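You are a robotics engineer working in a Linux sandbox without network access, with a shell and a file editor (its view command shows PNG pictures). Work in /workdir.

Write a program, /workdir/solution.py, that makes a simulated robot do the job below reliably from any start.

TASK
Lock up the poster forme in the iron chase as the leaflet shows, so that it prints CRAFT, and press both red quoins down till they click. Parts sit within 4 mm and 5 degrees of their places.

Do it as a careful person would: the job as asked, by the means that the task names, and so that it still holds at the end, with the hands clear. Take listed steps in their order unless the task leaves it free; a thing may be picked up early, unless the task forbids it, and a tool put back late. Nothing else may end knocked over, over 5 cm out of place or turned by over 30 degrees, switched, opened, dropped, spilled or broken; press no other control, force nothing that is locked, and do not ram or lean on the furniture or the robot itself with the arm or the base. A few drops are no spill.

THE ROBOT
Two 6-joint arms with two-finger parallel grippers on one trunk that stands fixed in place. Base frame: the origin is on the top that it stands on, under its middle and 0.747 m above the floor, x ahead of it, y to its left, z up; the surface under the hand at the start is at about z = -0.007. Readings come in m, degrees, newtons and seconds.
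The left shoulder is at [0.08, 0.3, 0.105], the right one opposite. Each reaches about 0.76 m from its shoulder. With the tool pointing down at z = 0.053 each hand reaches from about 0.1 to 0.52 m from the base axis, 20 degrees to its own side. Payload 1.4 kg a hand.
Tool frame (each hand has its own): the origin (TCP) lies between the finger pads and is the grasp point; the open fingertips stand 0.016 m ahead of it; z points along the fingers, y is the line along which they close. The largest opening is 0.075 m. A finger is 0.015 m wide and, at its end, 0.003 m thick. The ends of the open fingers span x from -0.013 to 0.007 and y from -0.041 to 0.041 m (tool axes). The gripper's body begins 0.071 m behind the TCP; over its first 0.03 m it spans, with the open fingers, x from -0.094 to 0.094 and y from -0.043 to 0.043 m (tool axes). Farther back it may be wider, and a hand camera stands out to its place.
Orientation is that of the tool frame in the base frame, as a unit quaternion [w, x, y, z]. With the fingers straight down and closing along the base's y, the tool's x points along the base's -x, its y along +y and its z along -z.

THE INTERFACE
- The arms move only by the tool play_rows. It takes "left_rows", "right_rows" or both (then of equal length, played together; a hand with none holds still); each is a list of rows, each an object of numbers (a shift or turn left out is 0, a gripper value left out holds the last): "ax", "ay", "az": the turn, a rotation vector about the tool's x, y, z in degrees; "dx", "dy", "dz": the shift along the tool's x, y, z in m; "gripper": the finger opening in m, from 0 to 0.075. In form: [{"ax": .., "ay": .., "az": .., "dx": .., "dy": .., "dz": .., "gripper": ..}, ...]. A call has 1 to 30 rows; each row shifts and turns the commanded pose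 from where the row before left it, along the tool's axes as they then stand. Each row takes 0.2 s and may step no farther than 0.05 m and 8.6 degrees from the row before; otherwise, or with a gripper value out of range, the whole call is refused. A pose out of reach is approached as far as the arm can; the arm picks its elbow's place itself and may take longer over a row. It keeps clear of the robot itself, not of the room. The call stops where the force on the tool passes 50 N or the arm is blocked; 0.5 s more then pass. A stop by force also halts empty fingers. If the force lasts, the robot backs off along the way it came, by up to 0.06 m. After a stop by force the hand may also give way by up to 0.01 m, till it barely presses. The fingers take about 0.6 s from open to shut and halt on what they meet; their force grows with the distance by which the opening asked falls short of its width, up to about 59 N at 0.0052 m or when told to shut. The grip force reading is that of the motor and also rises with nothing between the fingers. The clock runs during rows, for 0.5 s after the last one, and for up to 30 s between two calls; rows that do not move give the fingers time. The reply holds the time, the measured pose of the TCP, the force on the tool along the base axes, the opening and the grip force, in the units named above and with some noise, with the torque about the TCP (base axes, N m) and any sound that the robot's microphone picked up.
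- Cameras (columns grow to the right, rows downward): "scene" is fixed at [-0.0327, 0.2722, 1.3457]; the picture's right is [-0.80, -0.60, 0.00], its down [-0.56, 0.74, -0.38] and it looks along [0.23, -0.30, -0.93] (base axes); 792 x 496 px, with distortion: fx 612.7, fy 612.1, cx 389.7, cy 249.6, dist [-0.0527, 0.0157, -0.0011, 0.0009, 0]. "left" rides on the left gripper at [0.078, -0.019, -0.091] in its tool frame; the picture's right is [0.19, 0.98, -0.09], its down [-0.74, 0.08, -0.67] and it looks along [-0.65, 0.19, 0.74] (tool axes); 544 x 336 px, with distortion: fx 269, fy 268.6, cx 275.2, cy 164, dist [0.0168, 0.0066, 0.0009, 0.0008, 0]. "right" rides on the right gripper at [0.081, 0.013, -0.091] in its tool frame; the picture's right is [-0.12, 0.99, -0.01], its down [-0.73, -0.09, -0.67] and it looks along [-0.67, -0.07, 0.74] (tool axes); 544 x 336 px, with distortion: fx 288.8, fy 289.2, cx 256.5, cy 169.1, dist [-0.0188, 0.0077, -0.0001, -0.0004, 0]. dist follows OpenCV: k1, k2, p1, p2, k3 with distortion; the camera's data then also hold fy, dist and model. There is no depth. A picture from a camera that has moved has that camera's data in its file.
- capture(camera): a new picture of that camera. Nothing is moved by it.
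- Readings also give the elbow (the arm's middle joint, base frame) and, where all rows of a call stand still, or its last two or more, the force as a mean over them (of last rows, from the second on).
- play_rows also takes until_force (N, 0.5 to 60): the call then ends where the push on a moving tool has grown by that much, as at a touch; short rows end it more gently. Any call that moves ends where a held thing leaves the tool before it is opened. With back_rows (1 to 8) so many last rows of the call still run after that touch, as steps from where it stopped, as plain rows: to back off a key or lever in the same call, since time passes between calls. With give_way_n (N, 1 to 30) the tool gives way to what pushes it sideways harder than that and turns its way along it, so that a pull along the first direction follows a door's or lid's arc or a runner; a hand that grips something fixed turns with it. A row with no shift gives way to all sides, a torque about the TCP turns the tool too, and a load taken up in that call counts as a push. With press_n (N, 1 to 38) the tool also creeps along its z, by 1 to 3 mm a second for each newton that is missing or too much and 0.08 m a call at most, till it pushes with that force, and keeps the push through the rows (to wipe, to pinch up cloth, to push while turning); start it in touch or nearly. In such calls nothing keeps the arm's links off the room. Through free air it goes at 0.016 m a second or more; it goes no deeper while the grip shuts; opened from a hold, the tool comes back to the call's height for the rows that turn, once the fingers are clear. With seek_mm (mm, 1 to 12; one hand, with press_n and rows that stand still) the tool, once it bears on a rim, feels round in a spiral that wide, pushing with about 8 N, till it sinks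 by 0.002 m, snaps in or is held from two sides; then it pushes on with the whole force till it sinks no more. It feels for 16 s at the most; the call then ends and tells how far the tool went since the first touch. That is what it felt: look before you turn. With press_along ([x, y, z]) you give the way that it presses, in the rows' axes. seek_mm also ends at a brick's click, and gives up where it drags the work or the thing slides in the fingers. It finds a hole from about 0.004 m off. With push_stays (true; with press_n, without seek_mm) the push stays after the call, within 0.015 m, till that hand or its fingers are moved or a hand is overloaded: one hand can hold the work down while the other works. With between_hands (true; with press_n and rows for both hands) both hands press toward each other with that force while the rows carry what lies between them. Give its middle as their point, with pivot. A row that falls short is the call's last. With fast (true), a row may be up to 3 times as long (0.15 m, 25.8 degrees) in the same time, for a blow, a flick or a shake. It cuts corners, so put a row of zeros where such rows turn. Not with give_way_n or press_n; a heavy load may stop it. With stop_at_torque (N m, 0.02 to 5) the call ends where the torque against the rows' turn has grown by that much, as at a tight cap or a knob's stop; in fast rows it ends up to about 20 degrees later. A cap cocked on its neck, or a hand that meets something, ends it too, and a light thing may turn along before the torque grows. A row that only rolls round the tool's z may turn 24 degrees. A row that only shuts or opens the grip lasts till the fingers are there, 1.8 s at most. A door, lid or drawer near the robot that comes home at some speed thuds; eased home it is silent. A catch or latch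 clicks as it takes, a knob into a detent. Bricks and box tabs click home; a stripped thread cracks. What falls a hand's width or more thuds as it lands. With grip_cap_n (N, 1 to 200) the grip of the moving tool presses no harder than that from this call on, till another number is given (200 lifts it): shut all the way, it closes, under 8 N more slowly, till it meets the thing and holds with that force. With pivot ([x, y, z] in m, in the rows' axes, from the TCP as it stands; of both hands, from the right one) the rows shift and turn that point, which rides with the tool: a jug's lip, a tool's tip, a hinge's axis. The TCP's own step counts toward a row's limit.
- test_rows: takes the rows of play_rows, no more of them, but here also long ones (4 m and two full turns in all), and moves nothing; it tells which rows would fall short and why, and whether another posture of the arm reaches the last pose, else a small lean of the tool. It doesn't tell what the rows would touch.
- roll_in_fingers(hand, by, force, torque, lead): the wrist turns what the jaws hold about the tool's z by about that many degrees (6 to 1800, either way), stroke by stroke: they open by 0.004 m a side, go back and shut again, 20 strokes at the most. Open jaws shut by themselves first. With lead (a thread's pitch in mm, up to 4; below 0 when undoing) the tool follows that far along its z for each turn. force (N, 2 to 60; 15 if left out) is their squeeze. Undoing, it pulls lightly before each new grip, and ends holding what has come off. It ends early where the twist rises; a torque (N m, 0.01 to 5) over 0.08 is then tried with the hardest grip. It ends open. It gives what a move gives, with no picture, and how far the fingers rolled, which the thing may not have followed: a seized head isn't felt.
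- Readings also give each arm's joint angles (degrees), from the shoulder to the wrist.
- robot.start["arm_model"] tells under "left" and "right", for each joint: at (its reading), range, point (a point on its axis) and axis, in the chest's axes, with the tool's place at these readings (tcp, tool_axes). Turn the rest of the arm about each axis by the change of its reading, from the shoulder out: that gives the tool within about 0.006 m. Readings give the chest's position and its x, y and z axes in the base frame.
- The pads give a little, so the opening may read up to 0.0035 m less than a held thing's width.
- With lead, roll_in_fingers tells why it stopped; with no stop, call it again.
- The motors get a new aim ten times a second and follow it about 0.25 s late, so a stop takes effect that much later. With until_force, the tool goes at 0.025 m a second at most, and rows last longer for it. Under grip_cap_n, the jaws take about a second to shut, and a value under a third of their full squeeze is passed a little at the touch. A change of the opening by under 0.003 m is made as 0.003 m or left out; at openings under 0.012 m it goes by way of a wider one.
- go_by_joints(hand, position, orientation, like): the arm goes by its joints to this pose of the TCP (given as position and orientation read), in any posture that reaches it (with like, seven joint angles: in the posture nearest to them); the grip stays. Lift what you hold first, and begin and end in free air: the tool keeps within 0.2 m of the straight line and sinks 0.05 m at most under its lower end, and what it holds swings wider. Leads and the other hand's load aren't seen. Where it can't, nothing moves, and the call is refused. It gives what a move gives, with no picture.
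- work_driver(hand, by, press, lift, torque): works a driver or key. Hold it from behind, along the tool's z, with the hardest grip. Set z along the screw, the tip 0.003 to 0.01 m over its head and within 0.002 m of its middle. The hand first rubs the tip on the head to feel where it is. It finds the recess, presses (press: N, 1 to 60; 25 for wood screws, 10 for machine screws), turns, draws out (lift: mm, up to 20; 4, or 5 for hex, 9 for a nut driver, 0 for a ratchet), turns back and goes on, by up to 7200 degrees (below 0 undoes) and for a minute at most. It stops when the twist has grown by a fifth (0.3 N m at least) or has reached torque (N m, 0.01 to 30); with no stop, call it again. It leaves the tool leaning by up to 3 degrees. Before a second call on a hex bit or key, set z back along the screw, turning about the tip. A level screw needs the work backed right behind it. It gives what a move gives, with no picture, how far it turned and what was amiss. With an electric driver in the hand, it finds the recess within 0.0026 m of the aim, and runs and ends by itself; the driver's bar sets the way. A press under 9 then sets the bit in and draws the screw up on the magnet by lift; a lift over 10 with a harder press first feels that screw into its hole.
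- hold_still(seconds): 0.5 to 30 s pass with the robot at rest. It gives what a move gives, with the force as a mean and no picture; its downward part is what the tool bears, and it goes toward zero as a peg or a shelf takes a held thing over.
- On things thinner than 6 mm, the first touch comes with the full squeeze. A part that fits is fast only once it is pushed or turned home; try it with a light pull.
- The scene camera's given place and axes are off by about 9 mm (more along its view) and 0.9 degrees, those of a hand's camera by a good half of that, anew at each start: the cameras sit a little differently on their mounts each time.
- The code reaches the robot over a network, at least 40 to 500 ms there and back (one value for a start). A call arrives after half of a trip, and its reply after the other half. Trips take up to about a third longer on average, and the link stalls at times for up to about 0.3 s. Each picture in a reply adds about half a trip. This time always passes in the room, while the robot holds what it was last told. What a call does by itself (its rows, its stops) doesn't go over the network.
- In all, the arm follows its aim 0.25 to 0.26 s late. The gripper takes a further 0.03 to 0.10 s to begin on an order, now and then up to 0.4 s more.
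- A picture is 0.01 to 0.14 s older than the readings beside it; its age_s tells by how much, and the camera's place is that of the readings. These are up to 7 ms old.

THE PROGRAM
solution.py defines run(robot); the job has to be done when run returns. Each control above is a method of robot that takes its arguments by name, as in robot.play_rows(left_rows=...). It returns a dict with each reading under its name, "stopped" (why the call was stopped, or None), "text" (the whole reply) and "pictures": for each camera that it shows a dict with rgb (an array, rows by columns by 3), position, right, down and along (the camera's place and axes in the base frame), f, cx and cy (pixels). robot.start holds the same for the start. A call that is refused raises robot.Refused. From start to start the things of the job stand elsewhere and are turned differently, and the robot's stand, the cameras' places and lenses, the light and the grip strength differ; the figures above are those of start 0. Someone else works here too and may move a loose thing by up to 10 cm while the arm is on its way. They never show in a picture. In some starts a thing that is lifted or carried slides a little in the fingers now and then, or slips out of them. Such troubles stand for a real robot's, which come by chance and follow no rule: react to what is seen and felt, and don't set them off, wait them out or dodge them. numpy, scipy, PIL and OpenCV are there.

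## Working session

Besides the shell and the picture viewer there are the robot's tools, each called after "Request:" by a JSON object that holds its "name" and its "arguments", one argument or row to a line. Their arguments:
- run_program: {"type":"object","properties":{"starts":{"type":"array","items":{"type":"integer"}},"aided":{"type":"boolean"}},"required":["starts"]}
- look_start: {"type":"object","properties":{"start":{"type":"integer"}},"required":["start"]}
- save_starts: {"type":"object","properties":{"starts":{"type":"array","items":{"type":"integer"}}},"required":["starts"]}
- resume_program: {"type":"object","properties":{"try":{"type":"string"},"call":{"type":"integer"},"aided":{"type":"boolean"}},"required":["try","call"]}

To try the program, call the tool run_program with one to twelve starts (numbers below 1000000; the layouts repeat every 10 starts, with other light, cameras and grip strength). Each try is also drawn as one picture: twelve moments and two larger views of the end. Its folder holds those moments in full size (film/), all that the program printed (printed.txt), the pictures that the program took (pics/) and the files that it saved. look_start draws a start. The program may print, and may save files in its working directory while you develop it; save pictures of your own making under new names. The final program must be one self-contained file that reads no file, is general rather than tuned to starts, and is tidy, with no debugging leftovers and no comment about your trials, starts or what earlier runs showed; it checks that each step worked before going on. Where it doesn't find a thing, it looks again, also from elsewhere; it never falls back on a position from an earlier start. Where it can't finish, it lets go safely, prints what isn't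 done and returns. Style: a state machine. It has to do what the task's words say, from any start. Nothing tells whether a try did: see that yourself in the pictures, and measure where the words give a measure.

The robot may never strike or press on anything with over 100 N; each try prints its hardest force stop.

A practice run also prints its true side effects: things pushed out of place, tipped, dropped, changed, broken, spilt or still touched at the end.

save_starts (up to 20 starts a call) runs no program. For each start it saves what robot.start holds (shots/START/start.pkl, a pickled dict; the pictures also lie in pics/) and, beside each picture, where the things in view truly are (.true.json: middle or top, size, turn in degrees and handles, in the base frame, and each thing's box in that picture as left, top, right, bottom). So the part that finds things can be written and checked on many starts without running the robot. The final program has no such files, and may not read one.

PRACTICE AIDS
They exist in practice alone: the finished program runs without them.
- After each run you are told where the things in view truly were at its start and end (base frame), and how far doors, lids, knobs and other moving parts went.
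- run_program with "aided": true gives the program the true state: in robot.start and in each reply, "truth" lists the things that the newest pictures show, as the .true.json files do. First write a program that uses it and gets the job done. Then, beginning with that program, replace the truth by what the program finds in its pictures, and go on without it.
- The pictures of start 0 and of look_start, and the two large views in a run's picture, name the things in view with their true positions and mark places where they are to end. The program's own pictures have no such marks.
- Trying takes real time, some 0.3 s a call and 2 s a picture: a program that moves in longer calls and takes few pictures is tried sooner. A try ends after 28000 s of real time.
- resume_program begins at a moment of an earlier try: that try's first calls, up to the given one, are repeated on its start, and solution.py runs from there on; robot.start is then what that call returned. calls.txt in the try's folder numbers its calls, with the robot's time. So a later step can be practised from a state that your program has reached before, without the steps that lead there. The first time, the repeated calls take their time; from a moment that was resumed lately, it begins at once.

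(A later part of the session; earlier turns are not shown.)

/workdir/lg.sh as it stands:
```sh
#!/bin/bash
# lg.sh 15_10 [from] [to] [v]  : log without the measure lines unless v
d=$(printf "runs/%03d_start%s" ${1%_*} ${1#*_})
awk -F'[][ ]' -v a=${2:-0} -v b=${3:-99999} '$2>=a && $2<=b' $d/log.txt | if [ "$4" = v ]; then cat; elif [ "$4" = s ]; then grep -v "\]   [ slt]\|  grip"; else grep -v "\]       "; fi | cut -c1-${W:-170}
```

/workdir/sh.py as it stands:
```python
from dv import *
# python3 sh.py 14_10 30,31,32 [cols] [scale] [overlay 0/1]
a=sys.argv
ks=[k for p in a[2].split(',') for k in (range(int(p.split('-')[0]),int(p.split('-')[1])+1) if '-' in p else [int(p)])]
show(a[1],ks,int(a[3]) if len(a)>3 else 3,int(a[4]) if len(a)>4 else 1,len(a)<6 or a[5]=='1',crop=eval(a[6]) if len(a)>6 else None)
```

```bash
cd /workdir && export OMP_NUM_THREADS=1 OPENBLAS_NUM_THREADS=1; ./lg.sh 17_10 425 458 s | head -8;  ./lg.sh 17_13 388 424 | cut -c1-140; ./lg.sh 17_11 262 300 s| cut -c1-130; ./lg.sh 17_11 360 400 s | cut -c1-130; ./lg.sh 17_11 478 530 | cut -c1-160; python3 sh.py 17_11 107-112
```

```text
[429 712s]   => foot strip (0.0 0.2 -0.2)<-0.0> true (-0.2 -0.5) 0 z4 t0
[431 712s] PICK side strip cpu 58
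[431 712s]   grasp right w 16.3 cost 0.1 tilt 0 at (421.8 -437.0 -0.1) 
[444 735s] SET side strip cpu 58
[458 756s]   => side strip (7.5 3.0 -0.1)<0.1> true (7.7 0.4) 0 z4 t0
[458 756s] SNUG letter F cpu 60
[458 756s] PRINT SNUG: neither hand reaches there
[458 756s] RECOVER letter F cpu 60
[388 692s]   slide n=1 miss 1.6/2.0 (1.1 -0.2 1.0) z (52.7) F [0.1, 0.5, 0.3]
[389 692s]   look #89 right (243.1 69.7 53.7) <62.9 36.9 72.1 67.1 83.3 -35.8>
[390 695s]   slide n=1 miss 0.5/1.0 (0.3 -0.0 -0.2) z (50.6) F [-1.6, -1.4, 0.0]
[391 697s]   slide n=1 miss 1.3/2.0 (0.0 -0.3 1.2) z (27.3) F [0.2, -0.2, -0.5]
[392 697s]   look #90 right (241.9 69.7 28.4) <62.6 38.1 75.9 62.4 82.6 -35.5>
[394 702s]   slide n=2 miss 0.7/1.0 (0.6 0.0 -0.3) z (25.7) F [-0.5, -1.6, -0.7]
[395 704s]   grip (20.1 20.2)
[396 706s]   slide n=1 miss 4.5/inf (-0.6 -0.4 -4.4) z (70.5) F [-0.5, -0.2, 0.3]
[397 706s]   look #91 right (242.3 74.6 66.1) <62.1 39.3 65.0 73.1 81.7 -35.3>
[397 706s]   => foot strip (3.1 -12.2 -0.2)<-0.5> true (3.7 -12.4) 0 z3 t0
[397 706s] SNUG foot strip cpu 65
[400 710s]   travel right (225.1 71.8 55.9) err (-0.2 0.8 -1.3)
[401 710s]   look #92 right (224.7 72.7 54.4) <69.9 37.4 72.3 67.8 96.7 -29.1>
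[403 714s]   slide n=2 miss 1.3/1.5 (-0.2 -0.6 -1.2) z (45.9) F [0.0, 1.1, 0.6]
[405 717s] PRINT SNUG: the right hand is held up
[405 717s] RECOVER foot strip cpu 66
[406 720s]   slide n=1 miss 3.4/inf (-0.6 -1.4 -3.0) z (77.5) F [-0.4, 0.6, 0.0]
[406 720s] SNUG foot strip cpu 66
[409 722s]   travel right (225.1 71.8 55.9) err (-0.6 0.8 1.9)
[410 722s]   look #93 right (224.4 72.6 57.7) <69.8 37.2 72.1 68.1 97.0 -28.7>
[414 731s]   slide n=4 miss 0.9/1.5 (0.4 -0.7 0.4) z (45.9) F [0.9, 0.6, 0.3]
[418 740s]   slide n=4 miss 1.5/1.5 (1.2 0.7 -0.1) z (25.9) F [0.8, -0.3, 0.7]
[424 753s]   slide n=6 miss 2.2/1.5 (-1.0 -1.8 -0.6) z (25.9) F [0.1, -0.1, -0.7]
[269 511s] SET letter R cpu 46
[271 514s]   ! play_rows stopped in row 11 (left hand): the held thing left the tool; the commanded pose is now the measured one {
[272 516s] PRINT SET: the left arm stopped: stopped in row 11 (left hand): the held thing left the tool; the commanded pose is now
[272 516s] RECOVER letter R cpu 46
[272 516s] SEARCH letter R cpu 46
[277 525s]   => scale 0.9609 [('chase', '(280.3 -163.9)'), ('arrow', '(321.4 -310.3)'), ('short quoin', '(36.8 89.4)'), ('short st
[281 531s] PICK letter R cpu 47
[281 531s]   grasp right w 48.8 cost 0.0 tilt 0 at (209.0 21.7 -0.0) 
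[290 547s] SET letter R cpu 47
[361 659s] PICK arrow cpu 52
[361 659s]   grasp right w 24.4 cost 0.2 tilt 8 at (321.2 -310.2 0.1) 
[369 675s] SET arrow cpu 52
[383 697s]   => arrow (-0.0 -7.9 -0.0)<0.1> true (0.9 -8.7) 1 z4 t0
[383 697s] SNUG letter F cpu 54
[383 697s] PRINT SNUG: neither hand reaches there
[383 697s] RECOVER letter F cpu 54
[383 697s] SNUG letter F cpu 54
[383 697s] PRINT SNUG: neither hand reaches there
[383 697s] RECOVER letter F cpu 55
[383 697s] SNUG arrow cpu 55
[395 715s]   => arrow (-0.3 0.0 0.1)<-0.1> true (0.1 -0.7) 0 z4 t0
[397 715s] PICK foot strip cpu 56
[397 715s]   grasp right w 16.3 cost 0.4 tilt 8 at (280.4 -400.1 -0.1) 
[478 839s] PICK side quoin cpu 64
[478 839s]   grasp right w 53.7 cost 3.5 tilt 16 at (36.9 89.2 -0.1) 
[480 845s]   travel right (39.2 90.6 73.9) err (-0.9 -2.6 2.6)
[481 845s]   look #107 right (38.2 88.3 76.4) <83.7 41.0 65.3 79.3 76.5 51.7>
[483 850s]   slide n=2 miss 1.8/3.0 (-0.9 -1.4 -0.7) z (48.9) F [0.0, -0.8, -0.4]
[484 850s]   look #108 right (38.4 89.6 48.3) <83.7 42.6 69.0 74.4 76.5 51.3>
[485 852s]   ! play_rows None {'right hand out of reach, approached as far as the arm can': "row 4 (row 4: the arm would meet the robot's body; short by 0.005 m
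[495 871s] PRINT PICK: the right hand is held up
[495 871s] RECOVER side quoin cpu 64
[496 873s]   slide n=1 miss 0.7/inf (-0.5 0.1 -0.4) z (85.1) F [0.2, 0.4, -0.4]
[497 873s]   ! test_rows None {'right hand would fall short': "row 3 (row 3: the arm would meet the robot's body; short by 0.017 m and 0.0 degrees; no clear pos
[498 873s]   ! test_rows None {'right hand would fall short': "row 10 (row 10: the arm would meet the robot's body; short by 0.016 m and 0.0 degrees; no clear p
[499 873s]   ! test_rows None {'right hand would fall short': "row 17 (row 17: the arm would meet the robot's body; short by 0.015 m and 0.0 degrees; no clear p
[500 873s]   ! test_rows None {'right hand would fall short': "row 7, 8 (row 7: the arm would meet the robot's body; short by 0.01 m and 0.0 degrees; another po
[501 873s]   ! test_rows None {'right hand would fall short': "row 12, 13 (row 12: the arm would meet the robot's body; short by 0.01 m and 0.0 degrees; another
[502 873s]   ! test_rows None {'right hand would fall short': "row 10, 11 (row 10: the arm would meet the robot's body; short by 0.009 m and 0.0 degrees; anothe
[503 873s]   ! test_rows None {'right hand would fall short': "row 3 (row 3: the arm would meet the robot's body; short by 0.017 m and 0.0 degrees; no clear pos
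[504 873s]   ! test_rows None {'right hand would fall short': "row 10 (row 10: the arm would meet the robot's body; short by 0.016 m and 0.0 degrees; no clear p
[505 873s]   ! test_rows None {'right hand would fall short': "row 17 (row 17: the arm would meet the robot's body; short by 0.015 m and 0.0 degrees; no clear p
[506 873s]   ! test_rows None {'right hand would fall short': "row 7, 8 (row 7: the arm would meet the robot's body; short by 0.01 m and 0.0 degrees; another po
[507 873s]   ! test_rows None {'right hand would fall short': "row 12, 13 (row 12: the arm would meet the robot's body; short by 0.01 m and 0.0 degrees; another
[508 873s]   ! test_rows None {'right hand would fall short': "row 10, 11 (row 10: the arm would meet the robot's body; short by 0.009 m and 0.0 degrees; anothe
[510 873s] PICK side quoin cpu 65
[510 873s]   grasp right w 53.7 cost 5.2 tilt 16 at (37.1 90.0 -0.1) 
[512 882s]   travel right (32.3 86.9 73.1) err (-1.2 -0.1 -1.0)
[513 882s]   look #109 right (31.0 86.8 72.4) <95.7 23.3 87.9 57.2 103.8 63.8>
[514 885s]   slide n=1 miss 0.9/3.0 (-0.3 -0.3 0.6) z (48.1) F [0.1, -0.4, 0.9]
[515 885s]   look #110 right (32.9 86.5 48.8) <95.3 24.1 92.5 51.5 104.0 63.5>
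[516 887s]   slide n=1 miss 0.8/1.5 (-0.5 -0.4 0.5) z (28.1) F [-1.7, 0.1, 0.5]
[517 889s]   grip (0.0 53.4)
[518 891s]   slide n=1 miss 3.3/inf (0.5 -1.6 -2.7) z (71.9) F [-0.9, 0.3, -0.3]
[518 891s] SET side quoin cpu 65
[521 900s]   travel right (293.0 -243.5 81.4) err (0.8 0.0 0.7)
[522 900s]   look #111 right (294.4 -243.6 82.6) <12.7 -6.9 120.7 65.6 105.2 102.5>
[524 906s]   slide n=2 miss 0.6/2.0 (-0.0 0.5 0.2) z (51.8) F [0.4, 0.1, -0.7]
[525 906s]   look #112 right (293.3 -241.8 52.1) <15.2 -4.7 126.0 59.3 107.4 104.9>
[525 906s] PRINT SET: the chase is not where it was
[525 906s] RECOVER side quoin cpu 66
[526 908s]   slide n=1 miss 0.7/inf (-0.4 0.1 -0.5) z (97.1) F [0.2, -0.3, -2.1]
[526 908s] LEAVE side quoin cpu 66
[528 913s]   travel right (220.3 -378.9 265.8) err (-1.0 2.3 -0.6)
[528 913s] END head strip (1.6 2.7 -0.3)<-2.3> true (-0.7 0.2) 0 z4 t0; letter T (-0.1 0.7 -0.0)<-0.5> true (-0.7 -0.1) 0 z4 t0; letter F (0.0 0.5 -0.0)<-0.2> t
```

View /workdir/v/a.png

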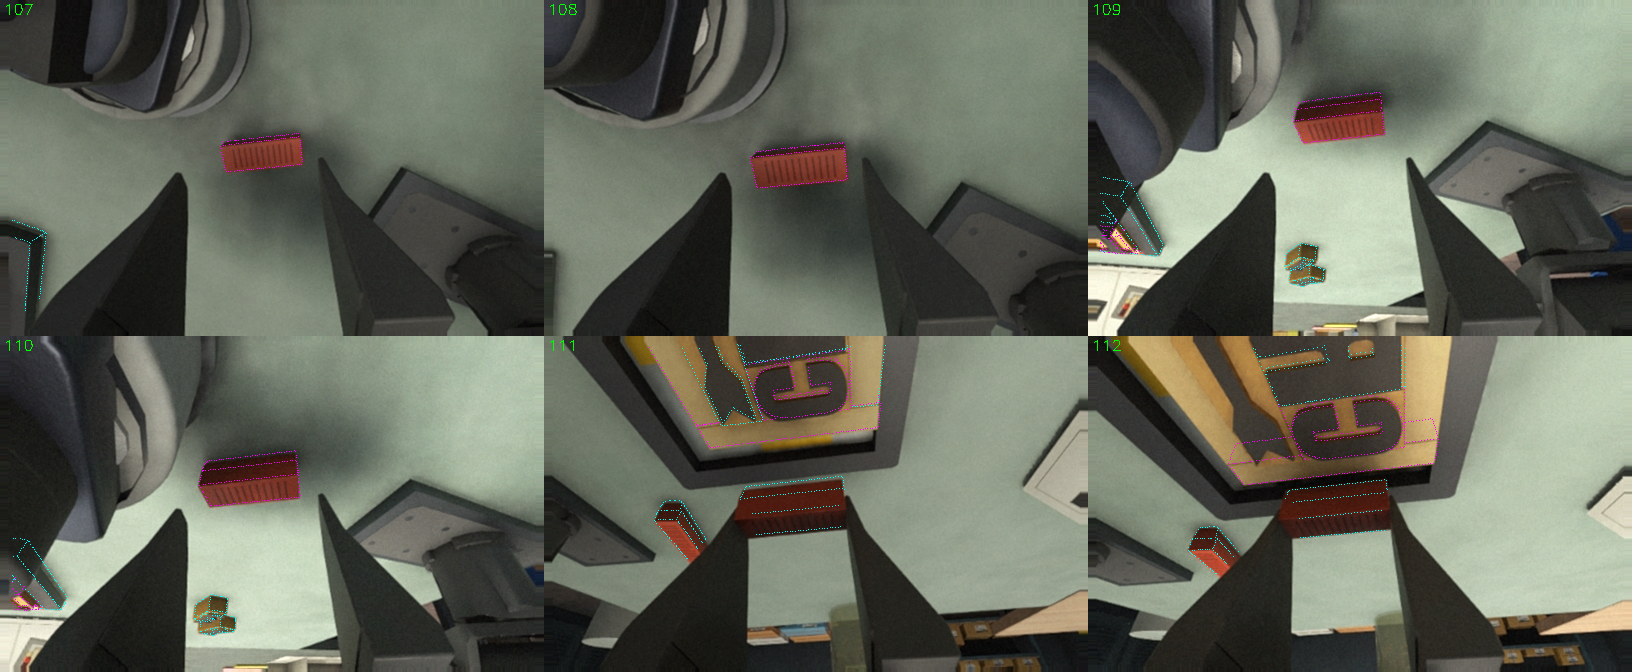

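```bash
cd /workdir && wc -l src/* && cat src/g_job.py
```

```text
  166 src/a_geo.py
  126 src/b_shapes.py
  289 src/c_vision.py
  431 src/d_world.py
   22 src/dev.py
  201 src/e_plan.py
  141 src/f_arm.py
  345 src/g_job.py
   88 src/kin.py
   91 src/z_dev.py
 1900 total


# ------------------------------------------------------------------- the job

Place = namedtuple('Place', 'name kind u v yaw')
# The forme in the leaflet's order: millimetres from the middle of the chase, v toward its head.
# Type prints mirrored, so CRAFT is set from right to left.
FORME = [Place('head strip', 'long strip', -19.1, 57.5, 0),
         *(Place('letter ' + k, k, u, 23.5, 0) for k, u in zip('TFARC', (-85.4, -56.9, -24, 12.3, 45.2))),
         Place('arrow', 'arrow', -19.1, -14.6, 0),
         Place('foot strip', 'long strip', -19.1, -35.8, 0), Place('side strip', 'short strip', 70.2, 10.9, 90),
         Place('side quoin', 'short quoin', 89.7, 10.4, 90), Place('foot quoin', 'long quoin', -18.7, -55.5, 0)]
QUOINS = FORME[-2:]
FLOOR, TYPE_HIGH = 4 * MM, 27.3 * MM
SWEEP = np.radians([[-100, -25, 92, 74, 62, 105], [-72, -5, 74, 74, 62, 105], [-45, -25, 92, 74, 62, 105],
                    [-20, -5, 74, 74, 62, 105], [5, -25, 92, 74, 62, 105], [25, -5, 74, 74, 62, 105],
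                    [42, -25, 100, 74, 70, 105], [70, 0, 70, 74, 120, -105], [40, -35, 105, 74, 112, -105],
                    [-5, -5, 76, 74, 118, -105], [-45, -35, 105, 74, 112, -105]])
State = enum.Enum('State', 'WAKE SURVEY CHOOSE SEARCH PICK RELAY SET SNUG PRESS CHECK RECOVER LEAVE DONE')


class Job:
    """The state machine. Each state is the method of its name, which returns the next state."""

    def __init__(self, robot):
        self.robot, self.world = robot, World(robot.start)
        self.planner = Planner(self.world)
        self.arms = {hand: Arm(robot, hand, self.world, self.planner) for hand in SIDE}
        self.arm = self.place = self.part = self.grasp = self.spot = self.lost_at = None
        self.tries, self.clicked = Counter(), set()

    def run(self):
        state = State.WAKE
        while state != State.DONE:
            try:
                state = getattr(self, state.name.lower())()
            except (Setback, self.robot.Refused) as trouble:
                print(f'{state.name}: {trouble}')
                self.tries['setbacks'] += 1
                state = State.DONE if state == State.LEAVE else State.RECOVER if self.tries['setbacks'] < 6 else State.LEAVE

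    # What is where

    @property
    def chase(self):
        return self.world.all('chase')[0]

    def seat(self, place):
        return frame(rz(place.yaw * DEG), np.array([place.u * MM, place.v * MM, FLOOR]) * self.world.scale)

    def offset(self, body, place):
        """How far a part in the chase is from a place: (shift, turn)."""
        turn = wrap(yaw_of(body.pose) - place.yaw * DEG, np.pi if place.kind in PLAIN else 2 * np.pi)
        return body.pose[:3, 3] - self.seat(place)[:3, 3], turn

    def occupant(self, place):
        for body in self.world.all(place.kind):
            if isinstance(body.parent, Body):
                away, turn = self.offset(body, place)
                if np.linalg.norm(away) < 16 * MM and abs(turn) < 15 * DEG:
                    return body
        return None

    def berth(self, seat, hold, beside, ahead):
        """The tool pose that sets a part down near its seat, with these gaps beside the fingers and across them."""
        across = np.abs((seat @ hold)[:2, 1]).round()
        u, v = (across * beside + (1 - across) * ahead) * (self.place not in QUOINS)
        return self.chase.pose @ shift(u, -v, 3.5 * MM * (self.place in QUOINS)) @ seat @ hold

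    # Moving and looking

    def park(self):
        if self.arm:
            self.arm.travel(self.world.tool(self.arm.hand, PARK, 0))
            self.arm = None

    def use(self, hand):
        if self.arm is not self.arms[hand]:
            self.park()
        self.arm = self.arms[hand]
        return self.arm

    def reaches(self, grasp, pose):
        around = [shift(x * MM, y * MM, -2 * MM) @ pose for x, y in oblong(7, 7)]
        return self.use(grasp.hand).way_to(shift(z=HOVER) @ pose, grasp.width + GAPE, around) is not None

    def first_in_reach(self, options, aim, ignore=()):
        rated = self.planner.rated(options, aim, 0, ignore)
        rated.sort(key=lambda option: option.cost + 0.7 * (self.arms[option.hand] is not self.arm))
        for option in rated[:12]:
            if self.reaches(option, aim(option)):
                return option
        raise Setback('neither hand reaches there')

    def observe(self, subject, stirred=1.5 * MM):
        """Takes a picture and measures the subject, the part in hand and what else it shows well."""
        world, view = self.world, self.arm.look()
        if subject.parent not in SIDE:
            world.doubt(subject, stirred, stirred / subject.shape.size.max())
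        matches = {body: world.measure(view, body, 12 * MM) for body in (self.arm.load, subject) if body}
        if not matches[subject]:
            self.lose(subject)
            raise Setback(f'the {subject.kind} is not where it was')
        for body in world.things:
            if body not in matches and body.kind not in SPARE_LETTERS and world.expect(view, body)[0].pose[2, 3] < 0.3:
                matches[body] = world.measure(view, body, 6 * MM * (body.parent is not None))
        return matches

    def lose(self, body):
        self.lost_at = (self.arm.pose if body.parent in SIDE else self.world.place_of(body))[:3, 3] * (1, 1, 0)
        if body.kind != 'chase':
            self.world.things.remove(body)

    def let_go(self, parent):
        arm, part = self.arm, self.arm.load
        pose = (inv(parent.pose) if parent else np.eye(4)) @ arm.pose @ part.pose
        arm.grip(self.grasp.width + RELEASE)
        self.world.put(part, parent, flat(pose, FLOOR * self.world.scale if parent else 0), 2 * MM, 0.03)
        arm.lift()

    # States

    def wake(self):
        """Draws both hands back and up, and finds how their cameras sit."""
        for hand, arm in self.arms.items():
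            near = frame(DOWN, SHOULDER[hand] + (0.24, 0, 0.04))
            arm.drive([np.minimum(inverse(hand, near), np.radians([180, 180, 180, 75, 180, 180])), PARK * (0, 1, 1, 1, 1, 1), SWEEP[4]])
            views = []
            for opening in (0.075, 0.05, 0.025, 0):
                arm.grip(opening)
                views.append(arm.look())
            self.world.fit_hand(views)
            arm.drive([PARK])
        return State.SURVEY

    def survey(self):
        """Sweeps both cameras over the table and maps it."""
        self.park()
        self.tries['surveys'] += 1
        views = []
        for arm in self.arms.values():
            for posture in SWEEP + np.radians([(0, -9, 7)[(self.tries['surveys'] - 1) % 3], 0, 0, 0, 0, 0]):
                arm.drive([posture], opening=0)
                views.append(arm.look())
            arm.drive([PARK])
        if not map_table(self.world, views):
            return State.SURVEY if self.tries['surveys'] < 4 else State.LEAVE
        self.planner.set_obstacles(carve(self.world, views))
        return State.CHOOSE

    def choose(self):
        """Goes through the leaflet and takes up the first thing that is not done."""
        for self.place in FORME:
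            self.part = self.occupant(self.place)
            if not self.part:
                return self.plan_fetch()
            if self.place not in QUOINS and self.slack() > (1.2 + 0.5 * self.tries[self.place]) * MM:
                return State.SNUG
        for self.place in QUOINS:
            if self.place not in self.clicked:
                return State.PRESS
        return State.CHECK

    def slack(self):
        (u, v, _), turn = self.offset(self.part, self.place)
        return max(u, -v, abs(turn) * 0.04)

    def plan_fetch(self):
        """Chooses a part for the place and a grasp that takes it there, by way of the table if need be."""
        planner, taken = self.planner, [self.occupant(place) for place in FORME]
        parts = [body for body in self.world.all(self.place.kind) if body not in taken]
        if not parts:
            return State.SEARCH
        seats = [self.seat(self.place) @ frame(rz(turn)) for turn in (0, np.pi)[:1 + (self.place.kind in PLAIN)]]
        routes = []
        for part in parts:
            start, grasps = self.world.place_of(part), list(planner.grasps(part))
            firsts = planner.rated(grasps, lambda g: start @ g.approach, GAPE, [part, part.parent])
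            seconds = []
            for seat in seats:
                def aim(g):
                    return self.berth(seat, g.hold, 8 * MM, 3 * MM)
                routes += [(g, part, None, aim(g)) for g in planner.rated(firsts, aim, 0, [part, self.chase])[:10]]
                seconds += planner.rated(grasps, aim, 0, [part, self.chase])
            if min((route[0].cost for route in routes), default=np.inf) > 6:
                relays = planner.relays(part, start, varied(firsts), varied(seconds), self.chase.pose) if seconds else ()
                routes += [(g._replace(cost=g.cost + 2), part, spot, spot @ g.hold) for g, spot in relays]
        for self.grasp, self.part, self.spot, end in sorted(routes, key=lambda route: route[0].cost)[:25]:
            if self.reaches(self.grasp, self.world.place_of(self.part) @ self.grasp.approach) and self.reaches(self.grasp, end):
                self.end = end
                return State.PICK
        raise Setback(f'no way to fetch the {self.place.name}')

    def search(self):
        """Looks for a missing thing round where it was lost, and then all over the table."""
        if self.lost_at is None:
            return State.SURVEY if self.tries['surveys'] < 2 else State.LEAVE
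        spot, self.lost_at = self.lost_at, None
        lookout = self.first_in_reach(self.planner.lookouts(spot, 0.28), lambda g: g.hold)
        self.use(lookout.hand).travel(lookout.hold, 0)
        view = self.arm.look()
        if self.world.in_sight(view, self.chase) > 0.6 and not self.world.measure(view, self.chase, 10 * MM):
            found = find_chase(self.world, [view])
            if found:
                self.world.put(self.chase, None, flat(self.world.camera(view) @ found[1].pose), 0.02, 0.1)
                self.world.fuse(view, self.chase, found[1])
        discover(self.world, [view])
        return State.CHOOSE

    def pick(self):
        """Closes in on the part, looking twice, grips it and lifts it."""
        world, part, grasp, arm = self.world, self.part, self.grasp, self.use(self.grasp.hand)
        arm.travel(shift(z=HOVER) @ world.place_of(part) @ grasp.approach, grasp.width + GAPE)
        self.observe(part)
        arm.slide(shift(z=20 * MM) @ world.place_of(part) @ grasp.approach, within=3 * MM)
        self.observe(part)
        arm.slide(world.place_of(part) @ grasp.approach, 0.006, 1.5 * MM)
        pose = inv(arm.pose) @ world.place_of(part)
        arm.grip(0)
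        if not -4.5 * MM < arm.opening - grasp.width < 2.5 * MM:
            arm.grip(grasp.width + GAPE)
            raise Setback(f'the fingers did not close on the {part.kind}')
        world.put(part, arm.hand, squared(pose, part.shape.size[2] * world.scale), 1.5 * MM, 0.01)
        arm.lift()
        return State.SET if self.spot is None else State.RELAY

    def relay(self):
        """Lays the part on a free spot, from where it can be taken in another way."""
        arm = self.arm
        arm.travel(shift(z=HOVER) @ self.spot @ inv(self.part.pose))
        self.observe(self.part)
        arm.slide(self.spot @ inv(self.part.pose), 0.006, 2 * MM)
        self.let_go(None)
        self.observe(self.part)
        return State.CHOOSE

    def set(self):
        """Lowers the part into the chase with room all round, and slides it up to its neighbours."""
        arm, part, seat = self.arm, self.part, self.seat(self.place)
        if (self.end @ part.pose)[:3, 0] @ (self.chase.pose @ seat)[:3, 0] < 0:
            seat = seat @ frame(rz(np.pi))

        def aim(height, beside=11 * MM, ahead=5 * MM):
            return shift(z=height) @ self.berth(seat, inv(part.pose), beside, ahead)

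        above = 17 * MM if self.place in QUOINS else TYPE_HIGH
        arm.travel(aim(HOVER))
        self.observe(self.chase)
        arm.slide(aim(above), within=2 * MM)
        self.observe(self.chase)
        arm.slide(aim(above - 2 * MM), within=1 * MM)
        arm.slide(aim(2 * MM), 0.005, 2 * MM)
        if self.place not in QUOINS:
            self.observe(self.chase)
            arm.slide(aim(0.5 * MM, 7.5 * MM, 0), 0.003, 1 * MM)
        self.let_go(self.chase)
        self.tries[self.place] = 0
        if self.place in QUOINS:
            self.world.forget(part.slot, [.08, .05, .03, .002, .002, .004])
        self.observe(self.chase)
        return State.CHOOSE

    def snug(self):
        """Pushes the part toward the marked corner with shut fingers."""
        part, scale = self.part, self.world.scale
        self.tries[self.place] += 1
        (u, v, _), _ = self.offset(part, self.place)
        heading = frame(rz(np.pi if u > -v else np.pi / 2))
        half = np.abs(inv(heading) @ self.seat(self.place))[0, :3] @ part.shape.size * scale / 2
        now, due = (apply(inv(heading), pose[:3, 3]) for pose in (part.pose, self.seat(self.place)))
        start, end = (heading @ shift(x - half, now[1], due[2] + 6 * MM) for x in (now[0] - 4.5 * MM, due[0] + 1.5 * MM))
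        poke = self.first_in_reach(self.planner.pokes(start, end, 14 * MM), lambda g: self.chase.pose @ g.approach, [part, self.chase])
        arm = self.use(poke.hand)
        arm.travel(shift(z=30 * MM) @ self.chase.pose @ poke.approach, 0)
        self.observe(self.chase)
        arm.slide(shift(z=20 * MM) @ self.chase.pose @ poke.approach, within=1.5 * MM)
        arm.slide(self.chase.pose @ poke.approach, 0.005, 1.5 * MM)
        arm.slide(self.chase.pose @ poke.hold, 0.003, 1.5 * MM)
        arm.slide(shift(*(self.chase.pose @ heading)[:3, :3] @ (-4 * MM, 0, 2 * MM)) @ arm.pose)
        arm.lift()
        for body in self.world.on(self.chase):
            self.world.doubt(body, 0.7 * MM, 0.01)
        self.world.put(part, self.chase, heading @ shift(due[0] - now[0]) @ inv(heading) @ part.pose, 2 * MM, 0.04)
        self.observe(self.chase)
        return State.CHOOSE

    def press(self):
        """Presses a quoin down with shut fingers, harder and harder, until it clicks."""
        quoin = self.occupant(self.place)
        top = quoin.pose @ shift(z=quoin.shape.size[2] * self.world.scale)
        top = flat(top, top[2, 3]) @ frame(rz(np.pi / 2))
        poke = self.first_in_reach(self.planner.pokes(shift(z=3 * MM) @ top, top, 0), lambda g: self.chase.pose @ g.approach, [quoin, self.chase])
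        arm = self.use(poke.hand)
        arm.travel(shift(z=25 * MM) @ self.chase.pose @ poke.approach, 0)
        self.observe(self.chase)
        arm.slide(self.chase.pose @ poke.approach, 0.005, 1 * MM)
        heard = arm.clicks
        for force in (8, 16, 26, 38):
            arm.play([{}] * 8, press_n=force, press_along=(-arm.pose[2, :3]).tolist())
            if arm.clicks > heard:
                self.clicked.add(self.place)
                break
        arm.lift()
        self.world.forget(quoin.slot, [.05, .05, .03, .002, .002, .004])
        self.observe(self.chase)
        if self.place not in self.clicked:
            raise Setback(f'the {self.place.name} did not click')
        return State.CHOOSE

    def check(self):
        return State.LEAVE

    def recover(self):
        arm = self.arm
        if arm:
            if arm.load and arm.opening < self.grasp.width - 5 * MM:
                self.lose(arm.load)
            if arm.pose[2, 3] < 0.06:
                arm.lift()
            if arm.load:
                return State.LEAVE
        return State.CHOOSE if self.lost_at is None else State.SEARCH

    def leave(self):
        self.park()
        return State.DONE


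def squared(pose, height):
    """The pose in tool axes that a part takes when the pads close on it."""
    across = pose[:3, np.argmax(np.abs(pose[1, :3]))]
    R = motion(np.r_[np.cross(across * np.sign(across[1]), (0, 1, 0)), 0, 0, 0])[:3, :3] @ pose[:3, :3]
    return frame(R, apply(pose, (0, 0, height / 2)) * (1, 0, 1)) @ shift(z=-height / 2)


def varied(grasps, count=3):
    """The best few grasps for each hand and each way round."""
    groups = {}
    for grasp in sorted(grasps, key=lambda g: g.cost):
        groups.setdefault((grasp.hand, *grasp.hold[:3, 1].round()), []).append(grasp)
    return [grasp for group in groups.values() for grasp in group[:count]]


def run(robot):
    Job(robot).run()
```

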